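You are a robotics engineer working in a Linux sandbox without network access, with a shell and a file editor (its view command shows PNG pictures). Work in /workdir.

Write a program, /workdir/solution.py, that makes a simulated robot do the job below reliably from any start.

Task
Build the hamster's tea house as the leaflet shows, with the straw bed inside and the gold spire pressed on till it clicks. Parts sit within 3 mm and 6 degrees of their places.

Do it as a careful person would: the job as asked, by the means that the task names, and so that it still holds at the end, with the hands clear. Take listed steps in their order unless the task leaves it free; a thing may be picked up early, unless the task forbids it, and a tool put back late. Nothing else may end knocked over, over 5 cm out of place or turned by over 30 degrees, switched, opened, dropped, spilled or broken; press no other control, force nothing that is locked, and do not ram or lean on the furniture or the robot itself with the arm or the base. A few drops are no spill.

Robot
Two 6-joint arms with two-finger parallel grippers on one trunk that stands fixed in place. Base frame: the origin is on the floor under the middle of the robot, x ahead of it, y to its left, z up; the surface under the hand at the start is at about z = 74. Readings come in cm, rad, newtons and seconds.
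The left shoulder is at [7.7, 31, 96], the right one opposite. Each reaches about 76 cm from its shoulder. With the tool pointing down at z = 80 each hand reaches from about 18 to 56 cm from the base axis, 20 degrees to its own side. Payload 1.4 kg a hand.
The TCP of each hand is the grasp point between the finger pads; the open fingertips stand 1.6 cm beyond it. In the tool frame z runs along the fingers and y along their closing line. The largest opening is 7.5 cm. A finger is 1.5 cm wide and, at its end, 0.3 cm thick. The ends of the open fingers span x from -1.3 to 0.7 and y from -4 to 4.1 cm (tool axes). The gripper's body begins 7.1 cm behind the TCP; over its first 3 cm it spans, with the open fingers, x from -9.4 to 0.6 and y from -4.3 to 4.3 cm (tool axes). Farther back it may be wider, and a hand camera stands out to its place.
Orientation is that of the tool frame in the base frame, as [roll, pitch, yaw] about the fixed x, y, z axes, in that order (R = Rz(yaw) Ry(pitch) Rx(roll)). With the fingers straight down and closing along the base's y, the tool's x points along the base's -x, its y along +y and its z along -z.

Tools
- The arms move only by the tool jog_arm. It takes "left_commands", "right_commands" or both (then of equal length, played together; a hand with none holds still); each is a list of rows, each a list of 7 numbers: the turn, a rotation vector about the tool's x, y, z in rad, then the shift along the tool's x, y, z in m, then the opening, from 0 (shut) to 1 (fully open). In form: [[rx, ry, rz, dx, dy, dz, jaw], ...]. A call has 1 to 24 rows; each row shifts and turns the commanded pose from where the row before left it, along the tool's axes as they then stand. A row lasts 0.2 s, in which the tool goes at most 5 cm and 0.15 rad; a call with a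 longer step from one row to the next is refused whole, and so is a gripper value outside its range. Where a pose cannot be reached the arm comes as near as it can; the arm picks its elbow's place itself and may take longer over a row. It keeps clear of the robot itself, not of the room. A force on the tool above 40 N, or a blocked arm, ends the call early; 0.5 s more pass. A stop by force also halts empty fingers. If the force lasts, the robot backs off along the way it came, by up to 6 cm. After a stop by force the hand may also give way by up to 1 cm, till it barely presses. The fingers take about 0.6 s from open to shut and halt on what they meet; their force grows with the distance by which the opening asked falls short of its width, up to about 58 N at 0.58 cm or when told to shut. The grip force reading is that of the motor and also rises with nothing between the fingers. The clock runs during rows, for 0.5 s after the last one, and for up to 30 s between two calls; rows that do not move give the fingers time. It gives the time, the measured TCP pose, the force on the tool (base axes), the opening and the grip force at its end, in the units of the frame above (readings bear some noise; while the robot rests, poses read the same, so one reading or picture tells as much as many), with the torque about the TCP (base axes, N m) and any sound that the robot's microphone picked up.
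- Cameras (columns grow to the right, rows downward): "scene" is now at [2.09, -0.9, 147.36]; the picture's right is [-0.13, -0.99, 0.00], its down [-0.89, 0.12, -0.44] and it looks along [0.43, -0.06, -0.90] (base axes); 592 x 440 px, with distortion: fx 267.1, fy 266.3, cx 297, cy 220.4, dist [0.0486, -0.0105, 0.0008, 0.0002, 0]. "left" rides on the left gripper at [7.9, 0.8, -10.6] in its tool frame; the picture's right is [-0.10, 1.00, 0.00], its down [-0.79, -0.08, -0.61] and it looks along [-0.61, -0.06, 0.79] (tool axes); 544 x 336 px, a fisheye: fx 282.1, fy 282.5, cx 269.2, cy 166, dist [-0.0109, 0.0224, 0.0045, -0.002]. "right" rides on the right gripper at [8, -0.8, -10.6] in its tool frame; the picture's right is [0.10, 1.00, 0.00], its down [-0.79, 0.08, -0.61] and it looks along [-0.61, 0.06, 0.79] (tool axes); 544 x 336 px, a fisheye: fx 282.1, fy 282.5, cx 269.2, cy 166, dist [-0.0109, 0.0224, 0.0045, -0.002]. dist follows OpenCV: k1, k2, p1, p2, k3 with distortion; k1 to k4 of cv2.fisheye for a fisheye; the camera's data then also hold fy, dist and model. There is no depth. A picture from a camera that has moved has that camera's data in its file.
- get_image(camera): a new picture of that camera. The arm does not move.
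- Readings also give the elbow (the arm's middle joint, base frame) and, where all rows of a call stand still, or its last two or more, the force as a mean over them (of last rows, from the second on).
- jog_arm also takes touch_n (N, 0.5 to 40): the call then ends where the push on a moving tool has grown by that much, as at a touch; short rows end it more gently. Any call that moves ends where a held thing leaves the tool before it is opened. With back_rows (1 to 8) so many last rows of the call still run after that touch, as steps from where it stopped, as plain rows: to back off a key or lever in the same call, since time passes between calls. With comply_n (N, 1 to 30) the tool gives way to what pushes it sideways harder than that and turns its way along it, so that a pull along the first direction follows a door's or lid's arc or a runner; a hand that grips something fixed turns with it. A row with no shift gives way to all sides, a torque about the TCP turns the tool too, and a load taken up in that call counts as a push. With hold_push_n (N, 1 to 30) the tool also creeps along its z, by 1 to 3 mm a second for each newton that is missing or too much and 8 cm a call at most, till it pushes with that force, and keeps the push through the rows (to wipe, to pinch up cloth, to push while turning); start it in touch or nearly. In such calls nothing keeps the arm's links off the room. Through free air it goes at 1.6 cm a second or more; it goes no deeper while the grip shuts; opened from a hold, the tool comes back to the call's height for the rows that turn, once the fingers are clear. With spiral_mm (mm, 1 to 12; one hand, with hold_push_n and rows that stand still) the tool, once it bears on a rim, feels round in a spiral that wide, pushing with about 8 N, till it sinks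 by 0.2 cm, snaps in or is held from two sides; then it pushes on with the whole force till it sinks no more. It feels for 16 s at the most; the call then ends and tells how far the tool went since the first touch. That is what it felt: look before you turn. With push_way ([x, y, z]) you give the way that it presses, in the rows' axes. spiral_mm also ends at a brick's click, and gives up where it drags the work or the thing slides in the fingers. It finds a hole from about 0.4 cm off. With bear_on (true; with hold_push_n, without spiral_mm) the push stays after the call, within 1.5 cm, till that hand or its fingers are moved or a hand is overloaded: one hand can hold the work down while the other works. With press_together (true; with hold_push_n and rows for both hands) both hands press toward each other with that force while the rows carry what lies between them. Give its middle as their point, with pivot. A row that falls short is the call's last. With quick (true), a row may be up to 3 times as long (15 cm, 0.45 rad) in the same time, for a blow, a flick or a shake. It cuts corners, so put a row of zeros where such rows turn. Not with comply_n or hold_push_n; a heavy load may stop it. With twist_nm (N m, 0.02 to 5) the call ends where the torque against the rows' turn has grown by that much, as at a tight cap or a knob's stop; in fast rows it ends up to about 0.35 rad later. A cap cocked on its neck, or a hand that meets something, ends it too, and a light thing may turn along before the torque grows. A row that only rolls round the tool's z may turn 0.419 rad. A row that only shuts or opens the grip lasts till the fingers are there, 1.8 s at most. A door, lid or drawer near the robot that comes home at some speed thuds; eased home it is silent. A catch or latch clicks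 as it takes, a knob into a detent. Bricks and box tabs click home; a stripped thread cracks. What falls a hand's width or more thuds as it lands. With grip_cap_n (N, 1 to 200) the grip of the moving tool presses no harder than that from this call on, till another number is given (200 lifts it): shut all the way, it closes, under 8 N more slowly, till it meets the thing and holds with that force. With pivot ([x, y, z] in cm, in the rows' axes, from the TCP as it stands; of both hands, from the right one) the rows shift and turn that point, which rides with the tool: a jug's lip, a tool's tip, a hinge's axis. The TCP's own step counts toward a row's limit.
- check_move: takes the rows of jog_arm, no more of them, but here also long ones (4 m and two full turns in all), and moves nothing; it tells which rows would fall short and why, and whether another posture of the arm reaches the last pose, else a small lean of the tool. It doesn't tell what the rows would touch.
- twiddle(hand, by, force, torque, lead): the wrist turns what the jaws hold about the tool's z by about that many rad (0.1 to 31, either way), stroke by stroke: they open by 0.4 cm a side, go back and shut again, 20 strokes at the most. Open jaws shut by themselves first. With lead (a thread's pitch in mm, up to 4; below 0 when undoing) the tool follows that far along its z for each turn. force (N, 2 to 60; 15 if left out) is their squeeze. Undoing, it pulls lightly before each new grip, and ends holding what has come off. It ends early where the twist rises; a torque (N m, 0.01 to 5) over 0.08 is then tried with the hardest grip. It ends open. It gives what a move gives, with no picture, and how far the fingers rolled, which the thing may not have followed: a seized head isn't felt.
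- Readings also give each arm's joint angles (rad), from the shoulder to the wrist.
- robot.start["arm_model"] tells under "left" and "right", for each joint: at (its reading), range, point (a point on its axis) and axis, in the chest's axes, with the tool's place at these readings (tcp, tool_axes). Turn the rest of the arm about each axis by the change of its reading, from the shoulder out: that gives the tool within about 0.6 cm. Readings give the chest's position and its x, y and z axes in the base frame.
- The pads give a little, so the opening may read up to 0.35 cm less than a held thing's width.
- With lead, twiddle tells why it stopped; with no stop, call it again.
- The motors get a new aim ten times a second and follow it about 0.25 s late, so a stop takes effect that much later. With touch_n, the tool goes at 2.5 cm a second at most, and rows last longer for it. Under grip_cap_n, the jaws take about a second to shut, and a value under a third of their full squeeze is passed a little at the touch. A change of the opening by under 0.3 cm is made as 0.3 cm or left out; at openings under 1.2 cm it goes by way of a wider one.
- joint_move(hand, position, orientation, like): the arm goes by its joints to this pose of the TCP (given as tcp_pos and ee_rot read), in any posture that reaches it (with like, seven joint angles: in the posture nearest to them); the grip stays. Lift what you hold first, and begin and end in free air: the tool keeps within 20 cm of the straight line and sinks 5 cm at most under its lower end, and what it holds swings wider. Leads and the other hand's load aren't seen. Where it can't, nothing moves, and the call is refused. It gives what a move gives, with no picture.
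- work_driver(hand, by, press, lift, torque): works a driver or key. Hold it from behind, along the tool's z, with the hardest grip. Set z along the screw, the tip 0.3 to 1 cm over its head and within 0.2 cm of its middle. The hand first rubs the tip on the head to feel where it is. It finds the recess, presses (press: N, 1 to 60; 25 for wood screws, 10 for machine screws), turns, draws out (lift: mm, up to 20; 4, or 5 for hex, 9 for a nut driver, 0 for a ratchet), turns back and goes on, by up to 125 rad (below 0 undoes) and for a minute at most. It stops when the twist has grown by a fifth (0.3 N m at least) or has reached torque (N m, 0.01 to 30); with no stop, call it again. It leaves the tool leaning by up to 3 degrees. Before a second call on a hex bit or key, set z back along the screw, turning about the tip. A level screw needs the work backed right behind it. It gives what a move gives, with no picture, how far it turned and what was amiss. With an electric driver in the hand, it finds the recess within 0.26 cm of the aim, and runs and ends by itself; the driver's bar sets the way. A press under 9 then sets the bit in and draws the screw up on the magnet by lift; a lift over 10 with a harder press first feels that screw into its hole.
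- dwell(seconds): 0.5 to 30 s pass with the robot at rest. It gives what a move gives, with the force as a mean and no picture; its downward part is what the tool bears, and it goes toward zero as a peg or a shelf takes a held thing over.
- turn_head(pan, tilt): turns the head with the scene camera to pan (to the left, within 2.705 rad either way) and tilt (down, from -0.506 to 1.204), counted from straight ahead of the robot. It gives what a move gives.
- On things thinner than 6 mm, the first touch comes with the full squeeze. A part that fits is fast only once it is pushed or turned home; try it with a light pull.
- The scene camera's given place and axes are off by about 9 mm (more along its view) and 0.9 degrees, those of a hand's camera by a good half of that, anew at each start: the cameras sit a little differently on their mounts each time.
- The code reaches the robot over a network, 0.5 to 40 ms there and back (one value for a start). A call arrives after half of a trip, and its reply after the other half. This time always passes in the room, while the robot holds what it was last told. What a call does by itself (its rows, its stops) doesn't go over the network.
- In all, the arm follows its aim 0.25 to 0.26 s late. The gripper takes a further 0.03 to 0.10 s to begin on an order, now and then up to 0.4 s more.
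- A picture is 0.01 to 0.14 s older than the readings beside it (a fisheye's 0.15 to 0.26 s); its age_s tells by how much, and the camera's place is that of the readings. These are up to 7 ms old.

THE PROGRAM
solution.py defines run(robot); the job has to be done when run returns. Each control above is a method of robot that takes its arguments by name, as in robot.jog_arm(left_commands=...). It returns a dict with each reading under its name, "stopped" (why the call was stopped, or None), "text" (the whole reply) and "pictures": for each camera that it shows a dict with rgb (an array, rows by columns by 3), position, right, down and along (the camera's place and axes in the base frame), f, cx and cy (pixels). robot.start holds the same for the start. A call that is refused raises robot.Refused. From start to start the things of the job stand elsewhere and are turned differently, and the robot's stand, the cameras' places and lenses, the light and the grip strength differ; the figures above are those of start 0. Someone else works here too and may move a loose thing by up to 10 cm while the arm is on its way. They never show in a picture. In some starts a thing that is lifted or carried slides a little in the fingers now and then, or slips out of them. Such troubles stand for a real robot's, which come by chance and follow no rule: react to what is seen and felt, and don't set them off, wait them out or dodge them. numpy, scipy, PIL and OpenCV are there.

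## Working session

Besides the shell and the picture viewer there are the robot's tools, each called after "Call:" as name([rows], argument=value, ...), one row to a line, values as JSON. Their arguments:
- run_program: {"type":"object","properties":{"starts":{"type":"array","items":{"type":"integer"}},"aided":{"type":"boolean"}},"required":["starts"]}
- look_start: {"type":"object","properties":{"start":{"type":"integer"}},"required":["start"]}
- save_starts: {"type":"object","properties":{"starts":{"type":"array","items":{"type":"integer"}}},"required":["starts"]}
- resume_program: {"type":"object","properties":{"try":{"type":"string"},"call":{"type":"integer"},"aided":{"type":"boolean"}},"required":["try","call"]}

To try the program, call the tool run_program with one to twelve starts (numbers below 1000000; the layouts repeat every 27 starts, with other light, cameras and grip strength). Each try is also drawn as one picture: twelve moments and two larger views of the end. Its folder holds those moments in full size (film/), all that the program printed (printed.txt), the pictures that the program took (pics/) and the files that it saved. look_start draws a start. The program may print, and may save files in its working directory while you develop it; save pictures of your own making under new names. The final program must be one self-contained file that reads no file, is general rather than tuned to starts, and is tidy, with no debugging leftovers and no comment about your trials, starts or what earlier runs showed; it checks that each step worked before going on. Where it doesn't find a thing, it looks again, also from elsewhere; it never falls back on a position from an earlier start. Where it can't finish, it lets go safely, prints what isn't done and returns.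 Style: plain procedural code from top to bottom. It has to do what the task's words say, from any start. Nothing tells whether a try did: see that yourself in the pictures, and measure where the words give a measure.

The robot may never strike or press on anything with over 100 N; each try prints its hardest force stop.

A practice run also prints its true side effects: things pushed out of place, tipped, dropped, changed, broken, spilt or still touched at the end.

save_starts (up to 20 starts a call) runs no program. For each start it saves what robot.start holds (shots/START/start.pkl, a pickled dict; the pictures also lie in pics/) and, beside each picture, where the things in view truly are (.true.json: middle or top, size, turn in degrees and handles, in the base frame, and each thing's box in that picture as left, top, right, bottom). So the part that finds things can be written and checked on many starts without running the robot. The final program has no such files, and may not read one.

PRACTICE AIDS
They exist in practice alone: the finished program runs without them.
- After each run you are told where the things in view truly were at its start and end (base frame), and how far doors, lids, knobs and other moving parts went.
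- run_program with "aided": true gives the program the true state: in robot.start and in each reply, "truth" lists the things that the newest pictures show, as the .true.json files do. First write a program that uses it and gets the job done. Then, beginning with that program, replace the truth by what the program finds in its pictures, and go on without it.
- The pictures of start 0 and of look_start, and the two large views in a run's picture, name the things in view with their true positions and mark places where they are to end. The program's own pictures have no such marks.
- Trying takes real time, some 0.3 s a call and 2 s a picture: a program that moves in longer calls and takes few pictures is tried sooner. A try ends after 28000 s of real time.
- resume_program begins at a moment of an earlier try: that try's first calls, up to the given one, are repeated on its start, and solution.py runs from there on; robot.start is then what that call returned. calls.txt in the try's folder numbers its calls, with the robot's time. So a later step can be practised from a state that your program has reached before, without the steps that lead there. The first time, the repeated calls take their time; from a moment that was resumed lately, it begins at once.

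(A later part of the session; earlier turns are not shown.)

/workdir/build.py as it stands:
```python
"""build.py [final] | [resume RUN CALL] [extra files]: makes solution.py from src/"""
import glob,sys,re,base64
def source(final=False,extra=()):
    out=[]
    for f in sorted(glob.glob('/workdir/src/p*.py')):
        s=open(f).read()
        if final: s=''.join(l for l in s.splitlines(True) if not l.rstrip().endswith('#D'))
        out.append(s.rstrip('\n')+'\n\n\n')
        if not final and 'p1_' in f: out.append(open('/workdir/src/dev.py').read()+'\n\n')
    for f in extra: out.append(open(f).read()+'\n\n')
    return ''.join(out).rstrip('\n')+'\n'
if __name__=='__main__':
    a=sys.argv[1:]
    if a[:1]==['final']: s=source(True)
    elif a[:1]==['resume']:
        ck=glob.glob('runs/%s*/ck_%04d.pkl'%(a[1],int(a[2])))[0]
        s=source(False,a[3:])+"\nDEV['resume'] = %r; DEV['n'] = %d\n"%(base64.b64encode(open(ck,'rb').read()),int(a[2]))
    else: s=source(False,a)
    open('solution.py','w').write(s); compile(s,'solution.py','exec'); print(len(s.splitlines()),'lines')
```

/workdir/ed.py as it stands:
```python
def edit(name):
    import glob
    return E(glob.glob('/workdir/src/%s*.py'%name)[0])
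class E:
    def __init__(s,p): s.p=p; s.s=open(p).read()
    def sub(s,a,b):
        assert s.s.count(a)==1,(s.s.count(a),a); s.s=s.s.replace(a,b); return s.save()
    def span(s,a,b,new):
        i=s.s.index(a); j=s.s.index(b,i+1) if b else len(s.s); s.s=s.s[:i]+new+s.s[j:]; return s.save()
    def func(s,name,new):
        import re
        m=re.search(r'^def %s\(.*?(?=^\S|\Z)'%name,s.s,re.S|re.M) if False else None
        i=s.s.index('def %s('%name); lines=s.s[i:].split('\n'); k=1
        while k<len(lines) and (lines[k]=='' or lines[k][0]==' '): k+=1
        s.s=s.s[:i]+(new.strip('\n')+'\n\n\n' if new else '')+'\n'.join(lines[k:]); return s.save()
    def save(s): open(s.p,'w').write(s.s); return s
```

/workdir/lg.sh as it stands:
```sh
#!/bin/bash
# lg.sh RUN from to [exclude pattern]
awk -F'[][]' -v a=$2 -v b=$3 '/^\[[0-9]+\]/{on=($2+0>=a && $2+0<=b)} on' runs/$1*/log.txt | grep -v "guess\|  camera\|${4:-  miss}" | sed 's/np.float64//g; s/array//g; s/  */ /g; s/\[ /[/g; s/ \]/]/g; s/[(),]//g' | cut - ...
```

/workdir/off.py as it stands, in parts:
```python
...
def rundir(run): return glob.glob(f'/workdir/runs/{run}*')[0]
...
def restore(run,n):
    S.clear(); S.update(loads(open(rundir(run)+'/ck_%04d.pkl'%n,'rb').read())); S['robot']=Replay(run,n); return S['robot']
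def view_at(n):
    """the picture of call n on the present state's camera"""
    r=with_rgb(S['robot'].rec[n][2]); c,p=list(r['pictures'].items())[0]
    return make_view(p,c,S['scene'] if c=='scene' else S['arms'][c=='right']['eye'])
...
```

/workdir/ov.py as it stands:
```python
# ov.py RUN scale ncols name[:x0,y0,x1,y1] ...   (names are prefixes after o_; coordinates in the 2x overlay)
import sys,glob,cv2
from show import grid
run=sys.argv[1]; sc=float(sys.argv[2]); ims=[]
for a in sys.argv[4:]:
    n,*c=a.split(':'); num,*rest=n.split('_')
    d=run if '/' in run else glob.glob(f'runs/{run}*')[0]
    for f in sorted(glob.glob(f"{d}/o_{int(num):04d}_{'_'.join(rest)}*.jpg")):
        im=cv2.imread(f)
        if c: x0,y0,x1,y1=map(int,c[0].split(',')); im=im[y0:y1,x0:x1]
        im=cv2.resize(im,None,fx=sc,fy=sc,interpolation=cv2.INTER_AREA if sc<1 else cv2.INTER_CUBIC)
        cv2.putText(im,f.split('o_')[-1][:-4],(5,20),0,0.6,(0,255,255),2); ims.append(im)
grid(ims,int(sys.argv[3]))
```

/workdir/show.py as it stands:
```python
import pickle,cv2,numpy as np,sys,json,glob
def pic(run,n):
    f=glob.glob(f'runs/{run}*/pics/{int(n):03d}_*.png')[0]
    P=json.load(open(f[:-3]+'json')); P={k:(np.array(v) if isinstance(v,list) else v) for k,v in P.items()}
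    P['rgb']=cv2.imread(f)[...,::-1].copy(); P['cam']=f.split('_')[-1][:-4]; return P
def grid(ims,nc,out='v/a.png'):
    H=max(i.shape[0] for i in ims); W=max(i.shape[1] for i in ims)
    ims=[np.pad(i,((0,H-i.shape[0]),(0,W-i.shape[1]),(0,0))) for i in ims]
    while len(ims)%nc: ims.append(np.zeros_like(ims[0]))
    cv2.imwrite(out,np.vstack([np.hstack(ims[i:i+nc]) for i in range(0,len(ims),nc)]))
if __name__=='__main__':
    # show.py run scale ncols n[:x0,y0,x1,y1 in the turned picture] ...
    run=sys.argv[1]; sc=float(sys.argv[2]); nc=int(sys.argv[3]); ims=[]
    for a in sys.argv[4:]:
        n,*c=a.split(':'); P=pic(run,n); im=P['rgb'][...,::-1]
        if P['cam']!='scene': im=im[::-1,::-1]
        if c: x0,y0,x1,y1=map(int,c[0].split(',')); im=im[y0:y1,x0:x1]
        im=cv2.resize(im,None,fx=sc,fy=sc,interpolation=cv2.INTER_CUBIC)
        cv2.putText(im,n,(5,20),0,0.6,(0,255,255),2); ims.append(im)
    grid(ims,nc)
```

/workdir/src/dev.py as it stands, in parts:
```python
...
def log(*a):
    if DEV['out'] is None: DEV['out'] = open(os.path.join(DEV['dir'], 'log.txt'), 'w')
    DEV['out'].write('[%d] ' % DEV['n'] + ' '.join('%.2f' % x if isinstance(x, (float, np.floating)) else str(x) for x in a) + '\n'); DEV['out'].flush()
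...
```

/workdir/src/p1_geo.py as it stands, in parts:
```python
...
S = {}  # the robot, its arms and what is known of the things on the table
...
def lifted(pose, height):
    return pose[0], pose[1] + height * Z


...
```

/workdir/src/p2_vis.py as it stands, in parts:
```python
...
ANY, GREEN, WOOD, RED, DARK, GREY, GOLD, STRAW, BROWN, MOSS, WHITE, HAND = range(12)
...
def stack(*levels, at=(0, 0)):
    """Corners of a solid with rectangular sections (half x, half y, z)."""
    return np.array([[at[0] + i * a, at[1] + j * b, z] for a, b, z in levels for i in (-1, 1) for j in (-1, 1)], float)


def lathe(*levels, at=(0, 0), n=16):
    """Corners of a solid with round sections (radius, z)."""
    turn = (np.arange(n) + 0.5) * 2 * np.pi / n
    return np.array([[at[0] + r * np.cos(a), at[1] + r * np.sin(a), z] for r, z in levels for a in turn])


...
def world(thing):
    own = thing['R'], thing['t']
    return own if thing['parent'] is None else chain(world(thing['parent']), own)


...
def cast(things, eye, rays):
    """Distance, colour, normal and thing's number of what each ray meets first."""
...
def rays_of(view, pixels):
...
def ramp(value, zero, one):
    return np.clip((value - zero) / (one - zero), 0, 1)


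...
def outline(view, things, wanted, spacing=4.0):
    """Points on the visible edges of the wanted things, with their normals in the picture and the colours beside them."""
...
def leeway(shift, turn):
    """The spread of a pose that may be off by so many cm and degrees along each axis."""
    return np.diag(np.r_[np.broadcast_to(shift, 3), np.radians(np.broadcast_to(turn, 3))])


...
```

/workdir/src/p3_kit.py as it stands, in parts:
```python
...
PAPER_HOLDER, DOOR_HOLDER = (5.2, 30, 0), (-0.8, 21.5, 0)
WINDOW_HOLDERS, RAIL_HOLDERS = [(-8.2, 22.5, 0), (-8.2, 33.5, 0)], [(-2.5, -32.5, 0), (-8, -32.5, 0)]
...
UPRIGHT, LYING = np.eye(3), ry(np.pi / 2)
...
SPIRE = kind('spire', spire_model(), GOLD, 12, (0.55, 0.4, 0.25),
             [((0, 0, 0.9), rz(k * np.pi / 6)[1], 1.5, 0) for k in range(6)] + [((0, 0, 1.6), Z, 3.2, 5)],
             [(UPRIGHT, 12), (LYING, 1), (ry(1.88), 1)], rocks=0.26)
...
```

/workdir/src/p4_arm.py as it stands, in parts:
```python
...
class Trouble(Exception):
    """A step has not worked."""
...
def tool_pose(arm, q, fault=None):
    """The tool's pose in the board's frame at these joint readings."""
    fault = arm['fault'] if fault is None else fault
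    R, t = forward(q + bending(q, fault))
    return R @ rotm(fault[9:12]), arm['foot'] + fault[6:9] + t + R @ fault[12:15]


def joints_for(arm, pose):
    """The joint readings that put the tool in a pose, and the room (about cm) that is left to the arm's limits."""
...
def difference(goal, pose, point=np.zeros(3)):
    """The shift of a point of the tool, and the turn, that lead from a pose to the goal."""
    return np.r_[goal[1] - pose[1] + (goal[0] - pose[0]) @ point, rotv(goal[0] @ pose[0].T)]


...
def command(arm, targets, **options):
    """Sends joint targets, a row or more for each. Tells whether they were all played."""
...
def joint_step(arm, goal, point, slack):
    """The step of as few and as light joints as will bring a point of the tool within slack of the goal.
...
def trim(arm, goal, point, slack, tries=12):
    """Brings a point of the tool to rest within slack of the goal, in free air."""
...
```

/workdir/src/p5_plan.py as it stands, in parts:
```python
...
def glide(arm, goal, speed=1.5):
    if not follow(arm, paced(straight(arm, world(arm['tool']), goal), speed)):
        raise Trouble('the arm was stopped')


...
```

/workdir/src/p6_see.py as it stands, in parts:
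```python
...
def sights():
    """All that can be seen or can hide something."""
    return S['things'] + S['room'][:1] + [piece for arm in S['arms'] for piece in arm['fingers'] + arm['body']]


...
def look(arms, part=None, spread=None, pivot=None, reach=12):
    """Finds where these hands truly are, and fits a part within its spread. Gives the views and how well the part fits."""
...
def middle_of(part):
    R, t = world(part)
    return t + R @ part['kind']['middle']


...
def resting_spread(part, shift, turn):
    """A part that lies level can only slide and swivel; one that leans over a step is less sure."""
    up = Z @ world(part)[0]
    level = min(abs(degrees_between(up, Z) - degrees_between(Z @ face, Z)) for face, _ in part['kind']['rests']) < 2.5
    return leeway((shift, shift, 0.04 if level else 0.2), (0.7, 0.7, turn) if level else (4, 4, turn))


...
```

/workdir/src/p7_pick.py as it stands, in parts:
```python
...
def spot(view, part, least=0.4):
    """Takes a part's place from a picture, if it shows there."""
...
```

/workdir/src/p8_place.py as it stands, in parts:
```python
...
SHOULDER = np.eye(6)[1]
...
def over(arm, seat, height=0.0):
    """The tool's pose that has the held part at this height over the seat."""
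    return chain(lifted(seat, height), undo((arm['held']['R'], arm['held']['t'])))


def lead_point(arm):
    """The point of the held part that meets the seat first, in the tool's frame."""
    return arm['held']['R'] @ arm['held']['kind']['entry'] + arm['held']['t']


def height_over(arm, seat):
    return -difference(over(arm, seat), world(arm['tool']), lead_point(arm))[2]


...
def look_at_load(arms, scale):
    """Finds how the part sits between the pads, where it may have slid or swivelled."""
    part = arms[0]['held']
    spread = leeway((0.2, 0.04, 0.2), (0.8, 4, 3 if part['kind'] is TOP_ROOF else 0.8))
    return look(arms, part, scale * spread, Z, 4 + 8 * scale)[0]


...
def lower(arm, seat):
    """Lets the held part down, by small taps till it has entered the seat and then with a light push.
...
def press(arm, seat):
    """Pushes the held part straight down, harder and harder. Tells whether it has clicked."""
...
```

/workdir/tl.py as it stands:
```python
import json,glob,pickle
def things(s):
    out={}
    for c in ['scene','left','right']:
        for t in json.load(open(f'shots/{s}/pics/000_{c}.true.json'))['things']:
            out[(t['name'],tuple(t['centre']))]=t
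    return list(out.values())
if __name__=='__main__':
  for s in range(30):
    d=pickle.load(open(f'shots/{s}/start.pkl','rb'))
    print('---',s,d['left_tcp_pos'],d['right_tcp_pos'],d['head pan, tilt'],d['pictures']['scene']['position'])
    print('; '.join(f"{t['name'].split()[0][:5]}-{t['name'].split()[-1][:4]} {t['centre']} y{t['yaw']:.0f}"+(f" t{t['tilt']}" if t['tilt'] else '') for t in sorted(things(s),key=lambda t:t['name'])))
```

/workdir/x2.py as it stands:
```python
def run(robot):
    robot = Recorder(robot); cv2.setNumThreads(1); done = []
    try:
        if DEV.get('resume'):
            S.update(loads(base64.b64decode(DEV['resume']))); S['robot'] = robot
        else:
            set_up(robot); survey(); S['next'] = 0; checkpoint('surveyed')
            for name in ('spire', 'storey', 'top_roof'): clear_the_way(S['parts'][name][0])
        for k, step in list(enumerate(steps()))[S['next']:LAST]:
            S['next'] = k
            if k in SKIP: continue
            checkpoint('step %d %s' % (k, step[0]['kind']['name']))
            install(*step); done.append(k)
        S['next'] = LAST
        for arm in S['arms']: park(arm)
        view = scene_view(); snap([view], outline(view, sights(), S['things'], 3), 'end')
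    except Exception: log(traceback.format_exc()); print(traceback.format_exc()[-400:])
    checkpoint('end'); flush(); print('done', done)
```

```bash
cd /workdir; cat > /tmp/c.py <<'E'
exec(open('off.py').read())
def sample(run,ck,ns):
    restore(run,ck)
    L={l[0]:l for l in pickle.load(open(rundir(run)+'/looks.pkl','rb'))}
    for n in ns:
        _,vs,th,gain=L[n]; v=view_at(n); v['parent']=None; v['R'],v['t']=vs[-1]
        things=sights()
        for t,(nm,R,p,h) in zip(things,th): t['parent']=None; t['R'],t['t']=R,p
        px=np.stack(np.meshgrid(np.arange(0,544,2),np.arange(0,336,2)),-1).reshape(-1,2)
        col=cast(things,v['t'],rays_of(v,px))[1]
        rgb=cv2.GaussianBlur(v['rgb'],(0,0),.7)[px[:,1],px[:,0]]
        for c,name in ((STRAW,'straw'),(MOSS,'moss'),(WOOD,'wood'),(GREEN,'green'),(GOLD,'gold')):
            m=col==c
            if m.sum()>20:
                r,g,b=rgb[m].T; w,bl=np.log((r+8)/(g+8)),np.log((b+8)/(g+8))
                print(run,n,name,m.sum(),'rgb',np.median(rgb[m],0).round(),'warm',np.percentile(w,[15,50,85]),'blue',np.percentile(bl,[15,50,85]),'map',v['maps'][c][px[m,1],px[m,0]].mean().round(2))
sample('017_start36',27,[44,47,54]); sample('017_start39',22,[175])
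E
python3 /tmp/c.py 2>&1 | tail -30; ls runs/017_start39/ck*
```

```text
017_start36 44 straw 696 rgb [95. 83. 33.] warm [0.09 0.12 0.16] blue [-0.99 -0.82 -0.73] map 0.49
017_start36 44 moss 488 rgb [ 6. 10.  4.] warm [-0.34 -0.2  -0.02] blue [-0.71 -0.4  -0.2 ] map 0.17
017_start36 44 wood 4299 rgb [141. 115.  76.] warm [0.12 0.18 0.22] blue [-0.49 -0.4  -0.32] map 0.91
017_start36 44 green 9214 rgb [72. 93. 74.] warm [-0.25 -0.22 -0.15] blue [-0.32 -0.21 -0.18] map 0.86
017_start36 47 straw 695 rgb [63. 52. 15.] warm [0.11 0.17 0.23] blue [-1.09 -0.95 -0.78] map 0.22
017_start36 47 moss 579 rgb [6. 8. 4.] warm [-0.27 -0.15  0.  ] blue [-0.62 -0.34 -0.2 ] map 0.06
017_start36 47 wood 3767 rgb [137. 113.  75.] warm [0.12 0.19 0.23] blue [-0.51 -0.41 -0.31] map 0.92
017_start36 47 green 9599 rgb [74. 95. 76.] warm [-0.24 -0.22 -0.13] blue [-0.33 -0.21 -0.18] map 0.84
017_start36 54 straw 671 rgb [187. 175.  90.] warm [0.03 0.06 0.06] blue [-0.64 -0.62 -0.55] map 0.72
017_start36 54 moss 188 rgb [129. 121.  76.] warm [-0.39  0.    0.16] blue [-0.59 -0.44 -0.35] map 0.12
017_start36 54 wood 4559 rgb [136. 112.  70.] warm [0.06 0.16 0.21] blue [-0.51 -0.42 -0.31] map 0.9
017_start36 54 green 11227 rgb [73. 92. 74.] warm [-0.26 -0.23 -0.17] blue [-0.24 -0.2  -0.19] map 0.87
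017_start36 54 gold 45 rgb [82. 67. 17.] warm [-0.    0.22  0.3 ] blue [-1.34 -1.03 -0.67] map 0.61
017_start39 175 straw 1506 rgb [111. 103.  44.] warm [0.02 0.05 0.08] blue [-0.82 -0.74 -0.64] map 0.96
017_start39 175 moss 416 rgb [29. 48. 27.] warm [-0.52 -0.46 -0.25] blue [-0.63 -0.47 -0.39] map 0.47
017_start39 175 wood 8767 rgb [137. 119.  77.] warm [0.05 0.14 0.22] blue [-0.6  -0.43 -0.28] map 0.88
017_start39 175 green 7152 rgb [71. 94. 76.] warm [-0.28 -0.25 -0.22] blue [-0.22 -0.2  -0.18] map 0.94
runs/017_start39/ck_0022.pkl
runs/017_start39/ck_0027.pkl
runs/017_start39/ck_0231.pkl
```

```bash
cd /workdir; cat > /tmp/e.py <<'E'
from ed import edit
edit('p2').sub("ramp(warm, 0.16, 0.08) * ramp(warm, -0.25, -0.12)","ramp(warm + 0.35 * blue, -0.04, -0.12) * ramp(warm, -0.25, -0.12)")
edit('p4').sub("command(arm, [arm['motor']] * 5, **options)","command(arm, [arm['motor']] * (5 if opening else 11), **options)")
e=edit('p7')
e.func('recheck','''
def hidden(view, part):
    """Whether other things keep most of a part from a camera."""
    return len(outline(view, sights(), [part])['point']) < 0.25 * len(outline(view, [part], [part])['point'])


def recheck(arm, part, thorough):
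    """Looks at a part from the hand over it, and all round it if it is not quite there. Tells whether its place is known."""
    if part['fixed']:
        views, share = look([arm], part, leeway((0.08, 0.15, 0.03), (1, 3, 2)), part['t'] + 0.5 * Z)
        return share > 0.3 or spot(views[0], part)
    views, share = look([arm], part, resting_spread(part, 0.3, 4), middle_of(part))
    if share > 0.5 and not thorough or hidden(views[0], part):
        return not thorough
    return spot(views[0], part) or share > 0.35
''')
e.sub("""            glide(arm, lifted(pose, 1.8), 1.0)
        part['failures'].pop()
""","""            glide(arm, lifted(pose, 1.8), 1.0)
        if attempt == 0 or not part['lost']:
            part['failures'].pop()
""")
e=edit('p3')
e.sub("holders=(), entry=0.0, rocks=0.0):","holders=(), entry=0.0, rocks=0.0, pins=0.0):")
e.sub('''    Let go at a tilt of up to `rocks`, it settles upright."""''','''    Let go at a tilt of up to `rocks`, it settles upright. Beside its seat's mouth, `pins` may stand this high."""''')
e.sub("entry=entry * Z, rocks=rocks,","entry=entry * Z, rocks=rocks, pins=pins,")
e.sub("[(LYING, 1)], [PAPER_HOLDER, DOOR_HOLDER] + WINDOW_HOLDERS)","[(LYING, 1)],\n                [PAPER_HOLDER, DOOR_HOLDER] + WINDOW_HOLDERS, pins=1.0)")
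e=edit('p8')
e.func('line_up','''
def line_up(arms, seat, height, coarse):
    """Brings the held part to a height over its seat's mouth, as the cameras see it.
    Fine work ends on the arc by which the shoulder will lower it."""
    arm = arms[0]
    slack = np.array([0.09 if coarse else 0.06, 0.2, 1.0, np.clip(4 / arm['held']['kind']['span'], 0.6, 2)])
    for turn in range(6):
        q, point = joints_for(arm, over(arm, seat, seat[2] - 0.05))[0], lead_point(arm)
        rate = difference(tool_pose(arm, q + 1e-3 * SHOULDER), tool_pose(arm, q), point)[2] * 1e3
        goal = over(arm, seat, seat[2] + height) if coarse else tool_pose(arm, q + height / rate * SHOULDER)
        log('line up', coarse, turn, difference(goal, world(arm['tool']), point) * [1, 1, 1, 57, 57, 57])  #D
        if turn and not joint_step(arm, goal, point, 1.5 * slack).any():
            return
        if turn == 0 and height_over(arm, seat) > seat[2] + height + 1:
            glide(arm, lifted(goal, 0.3), 0.8)
        trim(arm, goal, point, slack * [1, 1, 1.3, 1] if turn else slack * [1.6, 1, 0.7, 1])
        look_at_load(arms, 0.4)
''')
e.sub("""    arm, S['heard'] = arms[0], ''
""","""    arm, S['heard'], pins = arms[0], '', arms[0]['held']['kind']['pins'] * (seat[2] > 1)
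""")
e.sub("""        line_up(arms, aimed)
""","""        if pins:
            line_up(arms, aimed, pins + 0.4, True)
        line_up(arms, aimed, 0.5, False)
""")
e.sub("seat[2] + 1 - height), 0.5)","seat[2] + pins + 1 - height), 0.5)")
E
PYTHONPATH=/workdir python3 /tmp/e.py; ./lg.sh 017_start29 572 700 "  miss\|widen\|follow\|look " 150 | head -60
```

```text
[572] part wall 0.88 [-0.01 -0. 0.01 0.15 -0.12 0.31] t [-2.71 -0. 1.21] r [0.2 -0.1 0.3]
[572] placed 0.88 [0.01 0. -0.01 -0.15 0.12 -0.31]
[572] ===== step 8 wall robot t 707.80 real 1677.46 cpu 72.78
[572] plan left 14.45 open 2.56 lean 15.00 t [5.2 31.48 6.54] r [-119.3 -119.3 -15.7] to t [-8.2 33.5 0.] r [0. 0. 180.] 1.0 0.0
[576] part wall 0.84 [0.01 -0.02 -0. 0.17 -0.11 0.03] t [5.22 29.98 -0.] r [0.2 -0.1 0.]
[579] part wall 0.70 [0. 0.03 -0. 0.02 0.05 -0.07] t [5.22 30.01 -0.] r [0.2 -0.1 -0.]
[585] grasp miss [-0.03 -0.01 -0.07 -0.01 -0.01 0.01]
[586] gap 0.32 force 32.40
[589] watch t [-21.1 20.09 10.64] r [-49.2 118.9 24.7]
[593] part wall 0.48 [-0.12 0.02 0.2 -0.17 0.21 -0.88] t [-8.24 34.2 2.16] r [-0.1 0. -179.8]
[593] line up 0 [0.28 -0.6 -0.7 0.3 -0.75 -0.23]
[597] part wall 0.51 [0.01 -0. -0.06 -0.08 -2.52 0.13] t [-7.83 33.48 1.74] r [-0.8 -4.2 178.9]
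[597] line up 1 [-0.14 0.12 -0.29 -2.35 -0.19 1.01]
[612] part wall 0.49 [0.01 -0. -0.02 -0.02 -0.72 0.03] t [-8.13 33.85 1.33] r [0.8 1.8 -179.8]
[612] line up 2 [0.16 -0.24 0.12 -0.82 -0.18 -0.18]
[618] part wall 0.49 [0.02 -0. -0.02 0.01 -0.14 -0.04] t [-7.98 33.56 1.45] r [1.4 0.6 -179.7]
[618] line up 3 [0.02 0.05 -0. -0.07 0.18 -0.34]
[618] lower 1.45 [-0.22 -0.06 -1.45 -0.4 0.88 -0.34] F [-2.0 -0.8 0.0]
[619] lower 1.41 [-0.16 -0.18 -1.41 -0.68 0.75 -0.32] F [0.9 0.2 1.0]
[620] lower 1.41 [-0.15 -0.2 -1.41 -0.68 0.74 -0.35] F [-0.9 -0.9 1.1]
[621] lower 1.37 [-0.04 -0.15 -1.37 -0.57 0.5 -0.35] F [-2.6 -1.3 0.1]
[622] lower 1.36 [-0.07 -0.18 -1.36 -0.59 0.54 -0.4] F [0.0 -0.3 0.9]
[623] lower 1.38 [-0.09 -0.13 -1.38 -0.45 0.61 -0.42] F [-2.5 0.0 -0.4]
[624] lower 1.33 [-0.01 -0.04 -1.33 -0.19 0.29 -0.41] F [-2.9 -1.2 0.7]
[625] lower 1.31 [-0.05 0.01 -1.31 -0.01 0.32 -0.43] F [-1.7 -2.2 0.1]
[626] lower 1.30 [-0.09 0.01 -1.3 0.1 0.15 -0.44] F [1.6 0.5 1.2]
[627] lower 1.32 [-0.04 0.03 -1.32 0.15 0.06 -0.44] F [-1.6 -1.2 0.2]
[628] lower 1.28 [-0.05 0.01 -1.28 0.15 0.05 -0.47] F [2.8 1.5 3.2]
[629] lower 1.28 [-0.04 -0.03 -1.28 0.15 0.05 -0.51] F [2.7 0.7 1.5]
[630] lower 1.29 [-0.05 -0.03 -1.29 0.15 0.06 -0.51] F [1.5 0.4 1.1]
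[634] part wall 0.53 [-0.03 0. -0.01 -0.09 -0.58 0.05] t [-8.08 33.61 1.33] r [0.2 0.7 -179.6]
[634] lowered 1.33 [-0.12 -0.11 -1.33 -0.42 0.11 -0.41]
[638] part wall 0.53 [0.04 0.01 0.05 -0.57 0.75 -0.07] t [-8.13 33.49 2.07] r [-0.8 -0.7 -179.7]
[638] line up 0 [0.17 0.12 -0.62 0.74 -1.2 -0.26]
[646] part wall 0.47 [0.01 -0. -0.04 -0.01 -0.9 0.01] t [-8.08 33.71 1.57] r [-0.7 -1.8 179.8]
[646] line up 1 [0.12 -0.1 -0.11 -0.81 -0.27 0.18]
[650] part wall 0.47 [-0.01 -0. -0.01 0.02 -0.1 0.03] t [-7.78 33.7 1.59] r [-1.7 -1.8 179.8]
[650] line up 2 [-0.18 -0.09 -0.14 -0.78 0.36 0.16]
[659] part wall 0.50 [-0.03 -0. -0.01 0.01 -0.18 -0.01] t [-8.1 33.59 1.33] r [-0.6 -1.5 179.8]
[659] line up 3 [0.13 0.03 0.12 -0.6 -0.35 0.14]
[659] lower 1.33 [-0.1 -0.09 -1.33 -0.93 0.35 0.14] F [1.3 1.1 -0.1]
[660] lower 1.31 [-0.04 -0.06 -1.31 -0.88 0.25 0.15] F [-1.7 -1.8 1.3]
[661] lower 1.31 [-0.02 -0.05 -1.31 -0.86 0.2 0.15] F [0.8 0.1 2.2]
[662] lower 1.31 [-0.02 -0.05 -1.31 -0.86 0.2 0.15] F [-0.1 0.7 2.1]
[663] lower 1.31 [-0.06 -0.06 -1.31 -0.87 0.28 0.14] F [2.7 1.7 2.5]
[664] lower 1.32 [-0.07 -0.03 -1.32 -0.81 0.31 0.13] F [0.3 0.2 1.1]
[665] lower 1.32 [-0.07 -0.03 -1.32 -0.8 0.31 0.13] F [0.2 1.1 2.0]
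[669] part wall 0.50 [-0.02 -0. -0. 0. -0.17 -0.] t [-8.09 33.58 1.33] r [-0.5 -1.6 179.9]
[669] lowered 1.33 [-0.11 -0.08 -1.33 -0.99 0.33 0.09]
[673] part wall 0.46 [0.04 0.01 0.1 0.14 2.73 -0.42] t [-7.9 33.33 2.26] r [1.1 -2.5 -179.7]
[673] line up 0 [0.03 0.32 -0.81 1.91 0.03 -0.27]
[679] part wall 0.49 [-0.02 0. -0.04 -0.1 -2.15 0.09] t [-7.93 33.59 1.34] r [-0.5 -3.4 179.3]
[679] line up 1 [0.05 0.07 0.12 -1.82 -0.4 0.62]
[684] part wall 0.53 [-0.01 -0. -0.01 -0.02 -0.19 0.03] t [-7.77 34.08 1.81] r [-2.6 -1.8 180.]
[684] line up 2 [-0.11 -0.42 -0.36 -0.83 0.92 0.01]
[689] part wall 0.49 [-0. -0. -0.02 -0.03 -0.39 0.08] t [-7.99 33.68 1.33] r [1.6 0.5 -179.9]
[689] line up 3 [0.11 -0.02 0.12 -0.01 0.29 -0.06]
[689] lower 1.33 [-0.13 -0.13 -1.33 -0.34 0.99 -0.06] F [1.2 0.5 0.8]
[690] lower 1.26 [-0.03 -0.04 -1.26 -0.11 0.77 -0.08] F [-3.2 -1.4 -0.2]
[691] lower 1.25 [-0.06 -0.05 -1.25 -0.14 0.82 -0.08] F [-1.4 0.8 0.4]
```

```bash
cd /workdir; python3 ov.py 017_start29 0.9 2 634 1071
```

```text
(no output)
```

View /workdir/v/a.png

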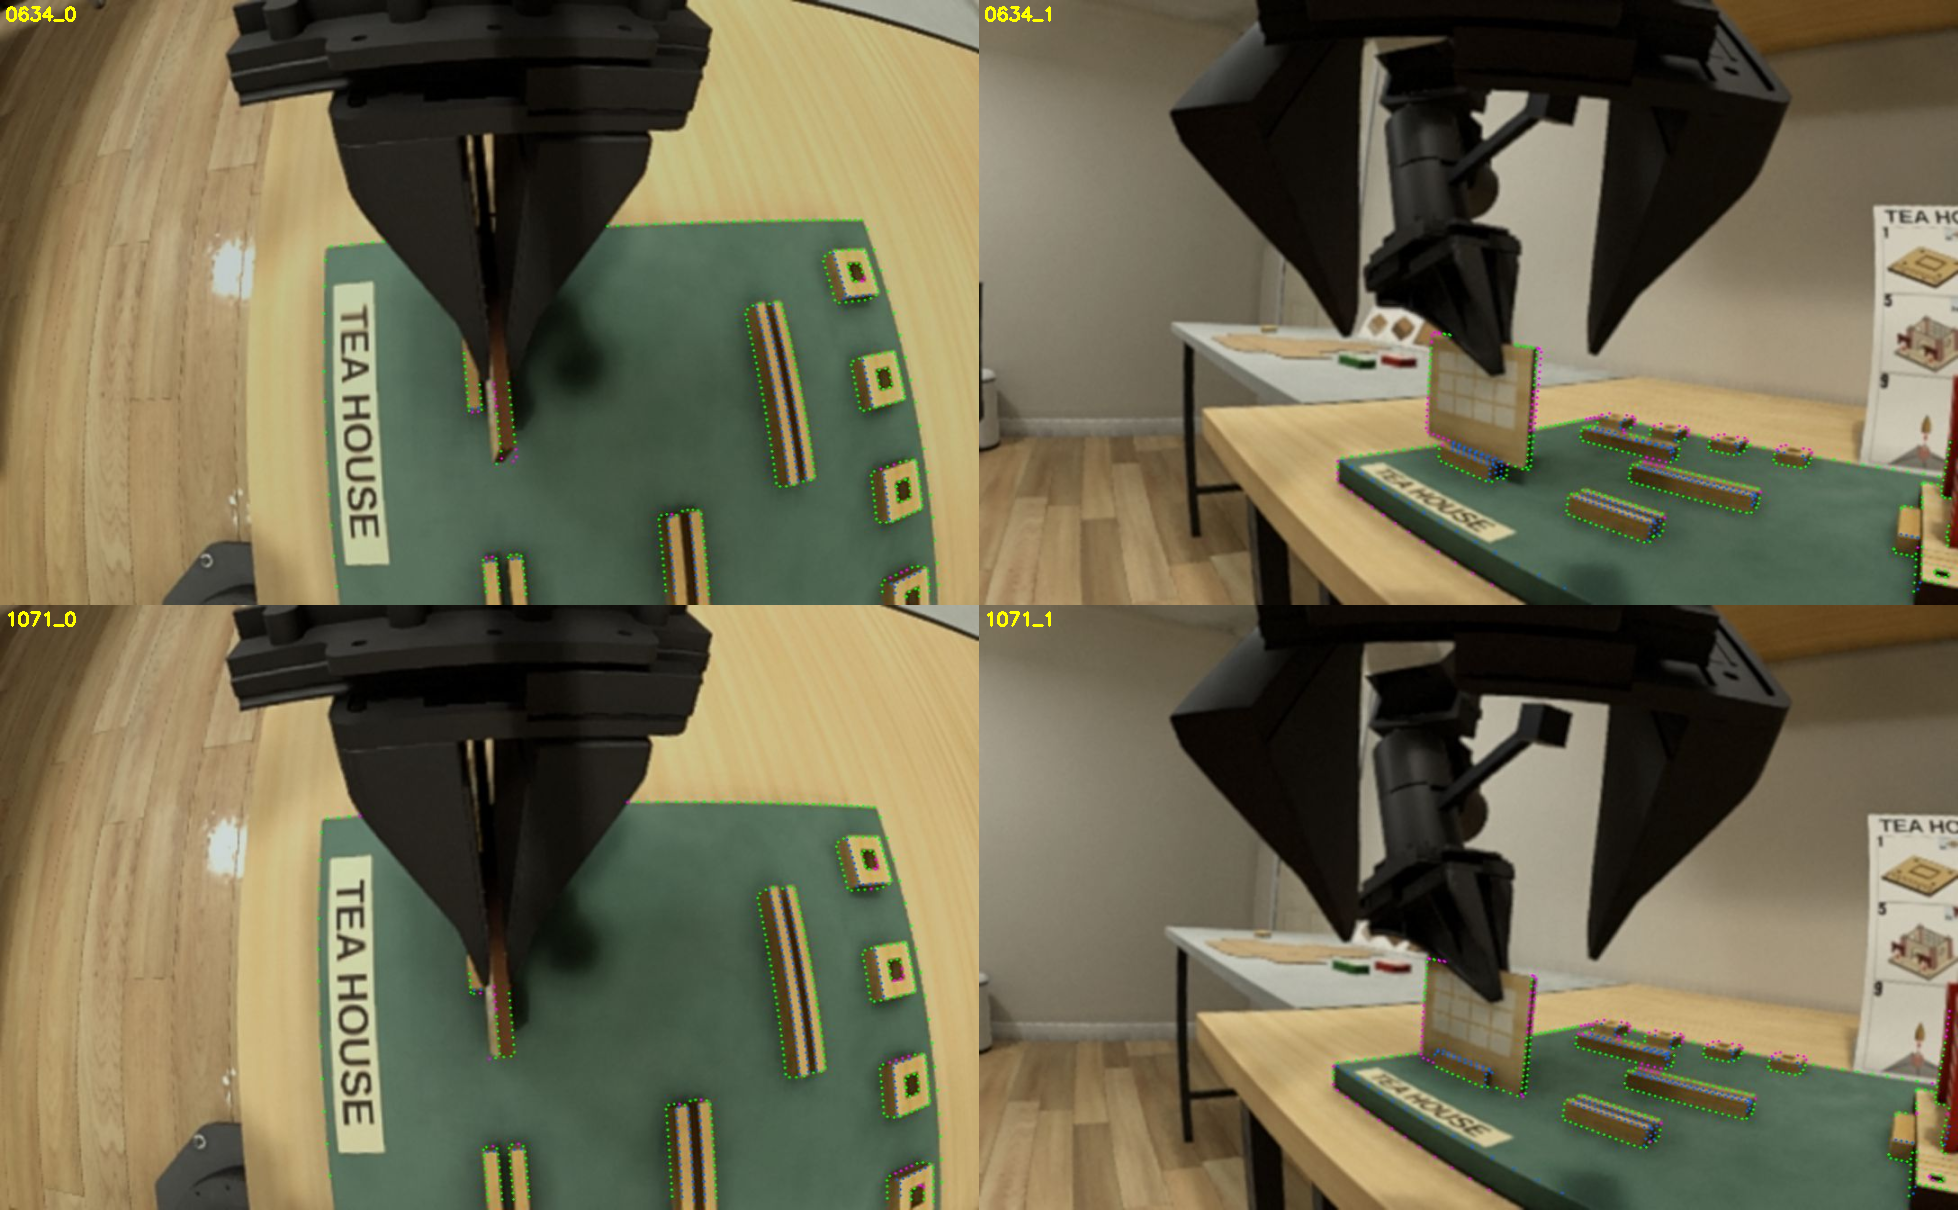

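```bash
cd /workdir; ./lg.sh 017_start29 1071 1200 "  miss\|widen\|follow\|look " 150 | head -70
```

```text
[1071] part wall 0.53 [0.01 -0. -0.02 0.02 -0.04 -0.02] t [-8.33 33.28 0.05] r [-1. -1.2 -180.]
[1071] lowered 0.05 [0.13 0.22 -0.05 0.75 -0.61 -0.02]
[1077] part wall 0.69 [0.02 -0.04 -0.01 -0.29 -0.14 0.27] t [-8.18 33.46 -0.01] r [0.2 -0.5 -179.7]
[1077] placed 0.69 [-0.02 0.04 0.01 0.29 0.14 -0.27]
[1077] plan left 12.59 open 2.56 lean 52.20 t [-8.18 31.64 6.41] r [-95.8 -96.3 -47.1] to t [5.7 0. 5.7] r [0. 0. 0.] 2.7 4.5
[1084] part wall 0.58 [0.01 -0.02 0. 0.05 0.13 -0.02] t [-8.17 33.44 -0.01] r [0. -0.4 -179.8]
[1087] part wall 0.57 [0. 0.01 0. 0.19 -0.23 -0.01] t [-8.16 33.46 -0.01] r [0.4 -0.1 -179.8]
[1091] grasp miss [0.04 0.1 -0.03 0.01 -0. -0.]
[1092] gap 0.32 force 34.30
[1096] watch t [-8.2 -4.1 23.88] r [-19.2 145.6 5.7]
[1100] part wall 0.45 [0.19 -0.01 -0.05 0.05 0.15 0.37] t [5.68 0.06 10.23] r [0.5 0.3 -0.6]
[1100] line up 0 [0.13 -0.07 -1.38 -0.6 -0.88 0.56]
[1107] part wall 0.42 [0.05 0.01 0.08 -0.01 -0.38 -0.11] t [5.73 -0. 8.6] r [0.6 0.2 0.4]
[1107] line up 1 [0.08 -0.01 0.25 -0.69 -0.71 -0.41]
[1107] lower 2.90 [-0.03 0. -2.9 -0.63 -0.17 -0.4] F [1.3 0.3 -0.2]
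[1108] lower 2.99 [-0.09 0.01 -2.99 -0.63 -0.11 -0.37] F [-8.7 0.0 -0.6]
[1109] lower 2.96 [0.08 -0.01 -2.96 -0.68 -0.61 -0.4] F [-3.9 0.5 -0.6]
[1110] lower 2.87 [0.02 -0.01 -2.87 -0.69 -0.6 -0.35] F [-4.8 -0.6 0.3]
[1111] lower 2.87 [0.01 -0. -2.87 -0.69 -0.6 -0.35] F [-8.2 -0.4 -0.5]
[1112] lower 2.91 [-0.21 0.02 -2.91 -0.62 -0.09 -0.45] F [-9.6 0.6 -0.4]
[1113] lower 2.56 [0.15 -0.02 -2.56 -0.78 -1.43 -0.41] F [1.6 0.5 -1.2]
[1114] lower 2.58 [-0.01 -0. -2.58 -0.72 -0.47 -0.03] F [-7.0 0.1 -0.5]
[1115] lower 2.40 [0.06 -0.01 -2.4 -0.76 -0.79 0.] F [-7.3 -0.1 -0.3]
[1116] lower 2.33 [-0.13 0.01 -2.33 -0.7 -0.23 -0.] F [-4.0 -0.2 1.1]
[1117] lower 2.06 [-0.07 0.01 -2.06 -0.74 -0.57 -0.] F [-8.8 -0.2 1.0]
[1118] lower 2.07 [-0.08 0.01 -2.07 -0.73 -0.55 -0.01] F [-5.0 0.9 0.7]
[1119] lower 1.85 [-0.03 0. -1.85 -0.76 -0.78 -0.01] F [-8.7 -0.2 0.5]
[1120] lower 0.88 [0.03 -0. -0.88 -0.84 -0.97 0.47] F [-4.9 1.1 1.1]
[1121] lower 0.32 [-0.25 0.03 -0.32 -0.81 -0.7 0.42] F [2.1 0.8 1.0]
[1122] lower 0.25 [-0.23 0.02 -0.25 -0.82 -0.34 0.82] F [-3.8 -1.1 2.2]
[1123] lower -0.23 [-0.02 0. 0.23 -0.89 -1.05 0.83] F [-5.1 -0.3 0.4]
[1126] part wall 0.56 [0.03 -0.01 -0.04 0.03 0.08 -0.04] t [5.7 -0.07 5.47] r [0.9 1.2 -0.8]
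[1126] lowered -0.23 [-0. 0.07 0.23 -0.85 -1.19 0.75]
[1132] part wall 0.33 [0.03 0.02 -0.01 -0.16 0.44 -0.29] t [5.73 0.02 1.19] r [-0.2 0.4 -0.3]
[1132] placed 0.33 [-0.03 -0.02 0.01 0.16 -0.44 0.29]
[1132] ===== step 9 railing robot t 1234.30 real 3138.98 cpu 123.66
[1132] plan right 3.18 open 6.80 lean 30.00 t [-2.77 -32.5 3.68] r [0. 150. 0.] to t [-6.7 5. 0.2] r [0. 0. 0.] 1.0 0
[1136] part railing 0.95 [0.01 -0. 0. 0.09 0.22 0.] t [-2.5 -32.5 0.] r [0.1 0.2 0.]
[1139] part railing 0.91 [-0.01 -0.01 -0. -0.08 0.37 0.37] t [-2.51 -32.51 -0.] r [0. 0.6 0.4]
[1143] grasp miss [-0.1 -0.06 -0.06 0. 0. -0.]
[1144] gap 4.51 force 30.90
[1147] watch t [-11.28 23.21 9.98] r [81. 105.5 -40.]
[1152] part railing 0.79 [0.07 0.01 -0.08 -0.28 -1.13 -0.11] t [-7.15 5.79 3.74] r [1. -1.1 1.2]
[1152] line up 0 [0.56 -0.65 -2.09 -0.6 0.73 -1.24]
[1157] part railing 0.76 [0.01 -0.01 -0.02 -0.04 -0.97 -0.04] t [-6.16 4.8 1.77] r [0.1 -1.5 -0.7]
[1157] line up 1 [-0.43 0.33 -0.11 0.27 1.2 0.74]
[1163] part railing 0.83 [0.02 0. -0.03 -0.07 -0.27 -0.02] t [-6.55 5.19 1.82] r [1.1 -0.8 -0.2]
[1163] line up 2 [-0.04 -0.05 -0.17 -0.72 0.44 0.17]
[1163] lower 1.62 [-0.15 -0.19 -1.62 -1.12 0.78 0.17] F [-2.8 -4.5 -0.4]
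[1164] lower 1.38 [0.02 -0.05 -1.38 -0.77 0.37 0.06] F [-5.1 -6.1 -1.3]
[1165] lower 1.32 [-0.01 -0.05 -1.32 -0.7 0.38 -0.07] F [4.5 5.2 0.7]
[1166] lower 1.16 [0.05 0.07 -1.16 -0.44 0.29 -0.04] F [-0.9 -1.3 -0.1]
[1167] lower 0.51 [0.01 0.03 -0.51 -0.27 0.16 -0.03] F [-0.7 -1.0 -0.7]
[1168] lower 0.51 [-0.07 -0.04 -0.51 -0.43 0.3 -0.01] F [0.8 1.5 1.8]
[1169] lower 0.20 [-0.02 0.02 -0.2 -0.21 0.11 -0.01] F [-3.2 -3.1 0.9]
[1170] lower -0.03 [-0.04 0. 0.03 -0.07 -0.01 -0.01] F [-9.1 -10.4 1.8]
[1173] part railing 0.90 [-0.01 -0. 0.03 0.05 1.18 -0.03] t [-6.67 4.97 0.2] r [-0. 1.1 0.]
[1173] lowered 0.00 [-0.03 0.03 -0. 0.01 -1.13 -0.]
[1179] part railing 0.94 [0.01 -0.01 -0. -0.17 -0.04 0.07] t [-6.69 4.99 0.2] r [-0.2 -0. 0.1]
[1179] placed 0.94 [-0.01 0.01 0. 0.17 0.04 -0.07]
[1179] ===== step 10 railing robot t 1299.90 real 3259.13 cpu 131.18
[1179] plan right 1.25 open 2.80 lean 15.00 t [-8. -32.64 3.73] r [-119.3 119.3 15.7] to t [-6.7 -5. 0.2] r [0. 0. 0.] 1.0 0
[1184] part railing 0.85 [-0.04 0.05 0. 0.06 0.38 -0.17] t [-8.04 -32.45 0.] r [0.1 0.4 -0.2]
[1187] part railing 0.71 [-0.03 -0.01 -0. -0.1 0.48 0.36] t [-8.08 -32.46 -0.] r [-0. 0.9 0.2]
[1195] grasp miss [0.04 -0. -0.06 -0.01 -0. 0.]
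[1196] gap 0.51 force 33.10
[1198] watch t [-23.67 5.33 19.36] r [38.3 143.1 -11.2]
[1200] Traceback most recent call last:
 File "solution.py" line 1935 in run
 install*step; done.appendk
```

```bash
cd /workdir; cat > /tmp/e.py <<'E'
from ed import edit
e=edit('p8')
e.func('insert','''
def insert(arms, seat):
    """Lines the held part up and lowers it. Where it catches on the rim, it is lifted and tried a little to the side."""
    arm, S['heard'], mouth = arms[0], '', seat[2]
    pins = arm['held']['kind']['pins'] * (mouth > 1)
    for aside in [np.zeros(3)] * 2 + list(lathe((0.1, 0), n=6)[[0, 3, 1, 4, 2, 5]]):
        aimed = (seat[0], seat[1] + aside, mouth, seat[3])
        if pins:
            line_up(arms, aimed, pins + 0.4, True)
        line_up(arms, aimed, 0.5, False)
        lower(arm, aimed)
        look_at_load(arms, 0.4)
        height = height_over(arm, seat)
        log('lowered', height, difference(seat, world(arm['held'])) * [1, 1, 1, 57, 57, 57])  #D
        if press(arm, seat) if arm['held']['kind'] is SPIRE and height < seat[2] - 0.12 else height < max(0.18, 0.1 * seat[2]):
            return
        mouth = np.clip(height, seat[2], seat[2] + 0.3)
        glide(arm, lifted(world(arm['tool']), max(mouth + pins + 1 - height, 0.5)), 0.5)
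        look_at_load(arms, 1)
    raise Trouble('the %s does not go in' % arm['held']['kind']['name'])
''')
E
PYTHONPATH=/workdir python3 /tmp/e.py; echo "LAST = 15; SKIP = (); DEV['limit'] = 4500" > last.py; python3 build.py x2.py last.py; python3 -c "import solution"
```

```text
1956 lines
```

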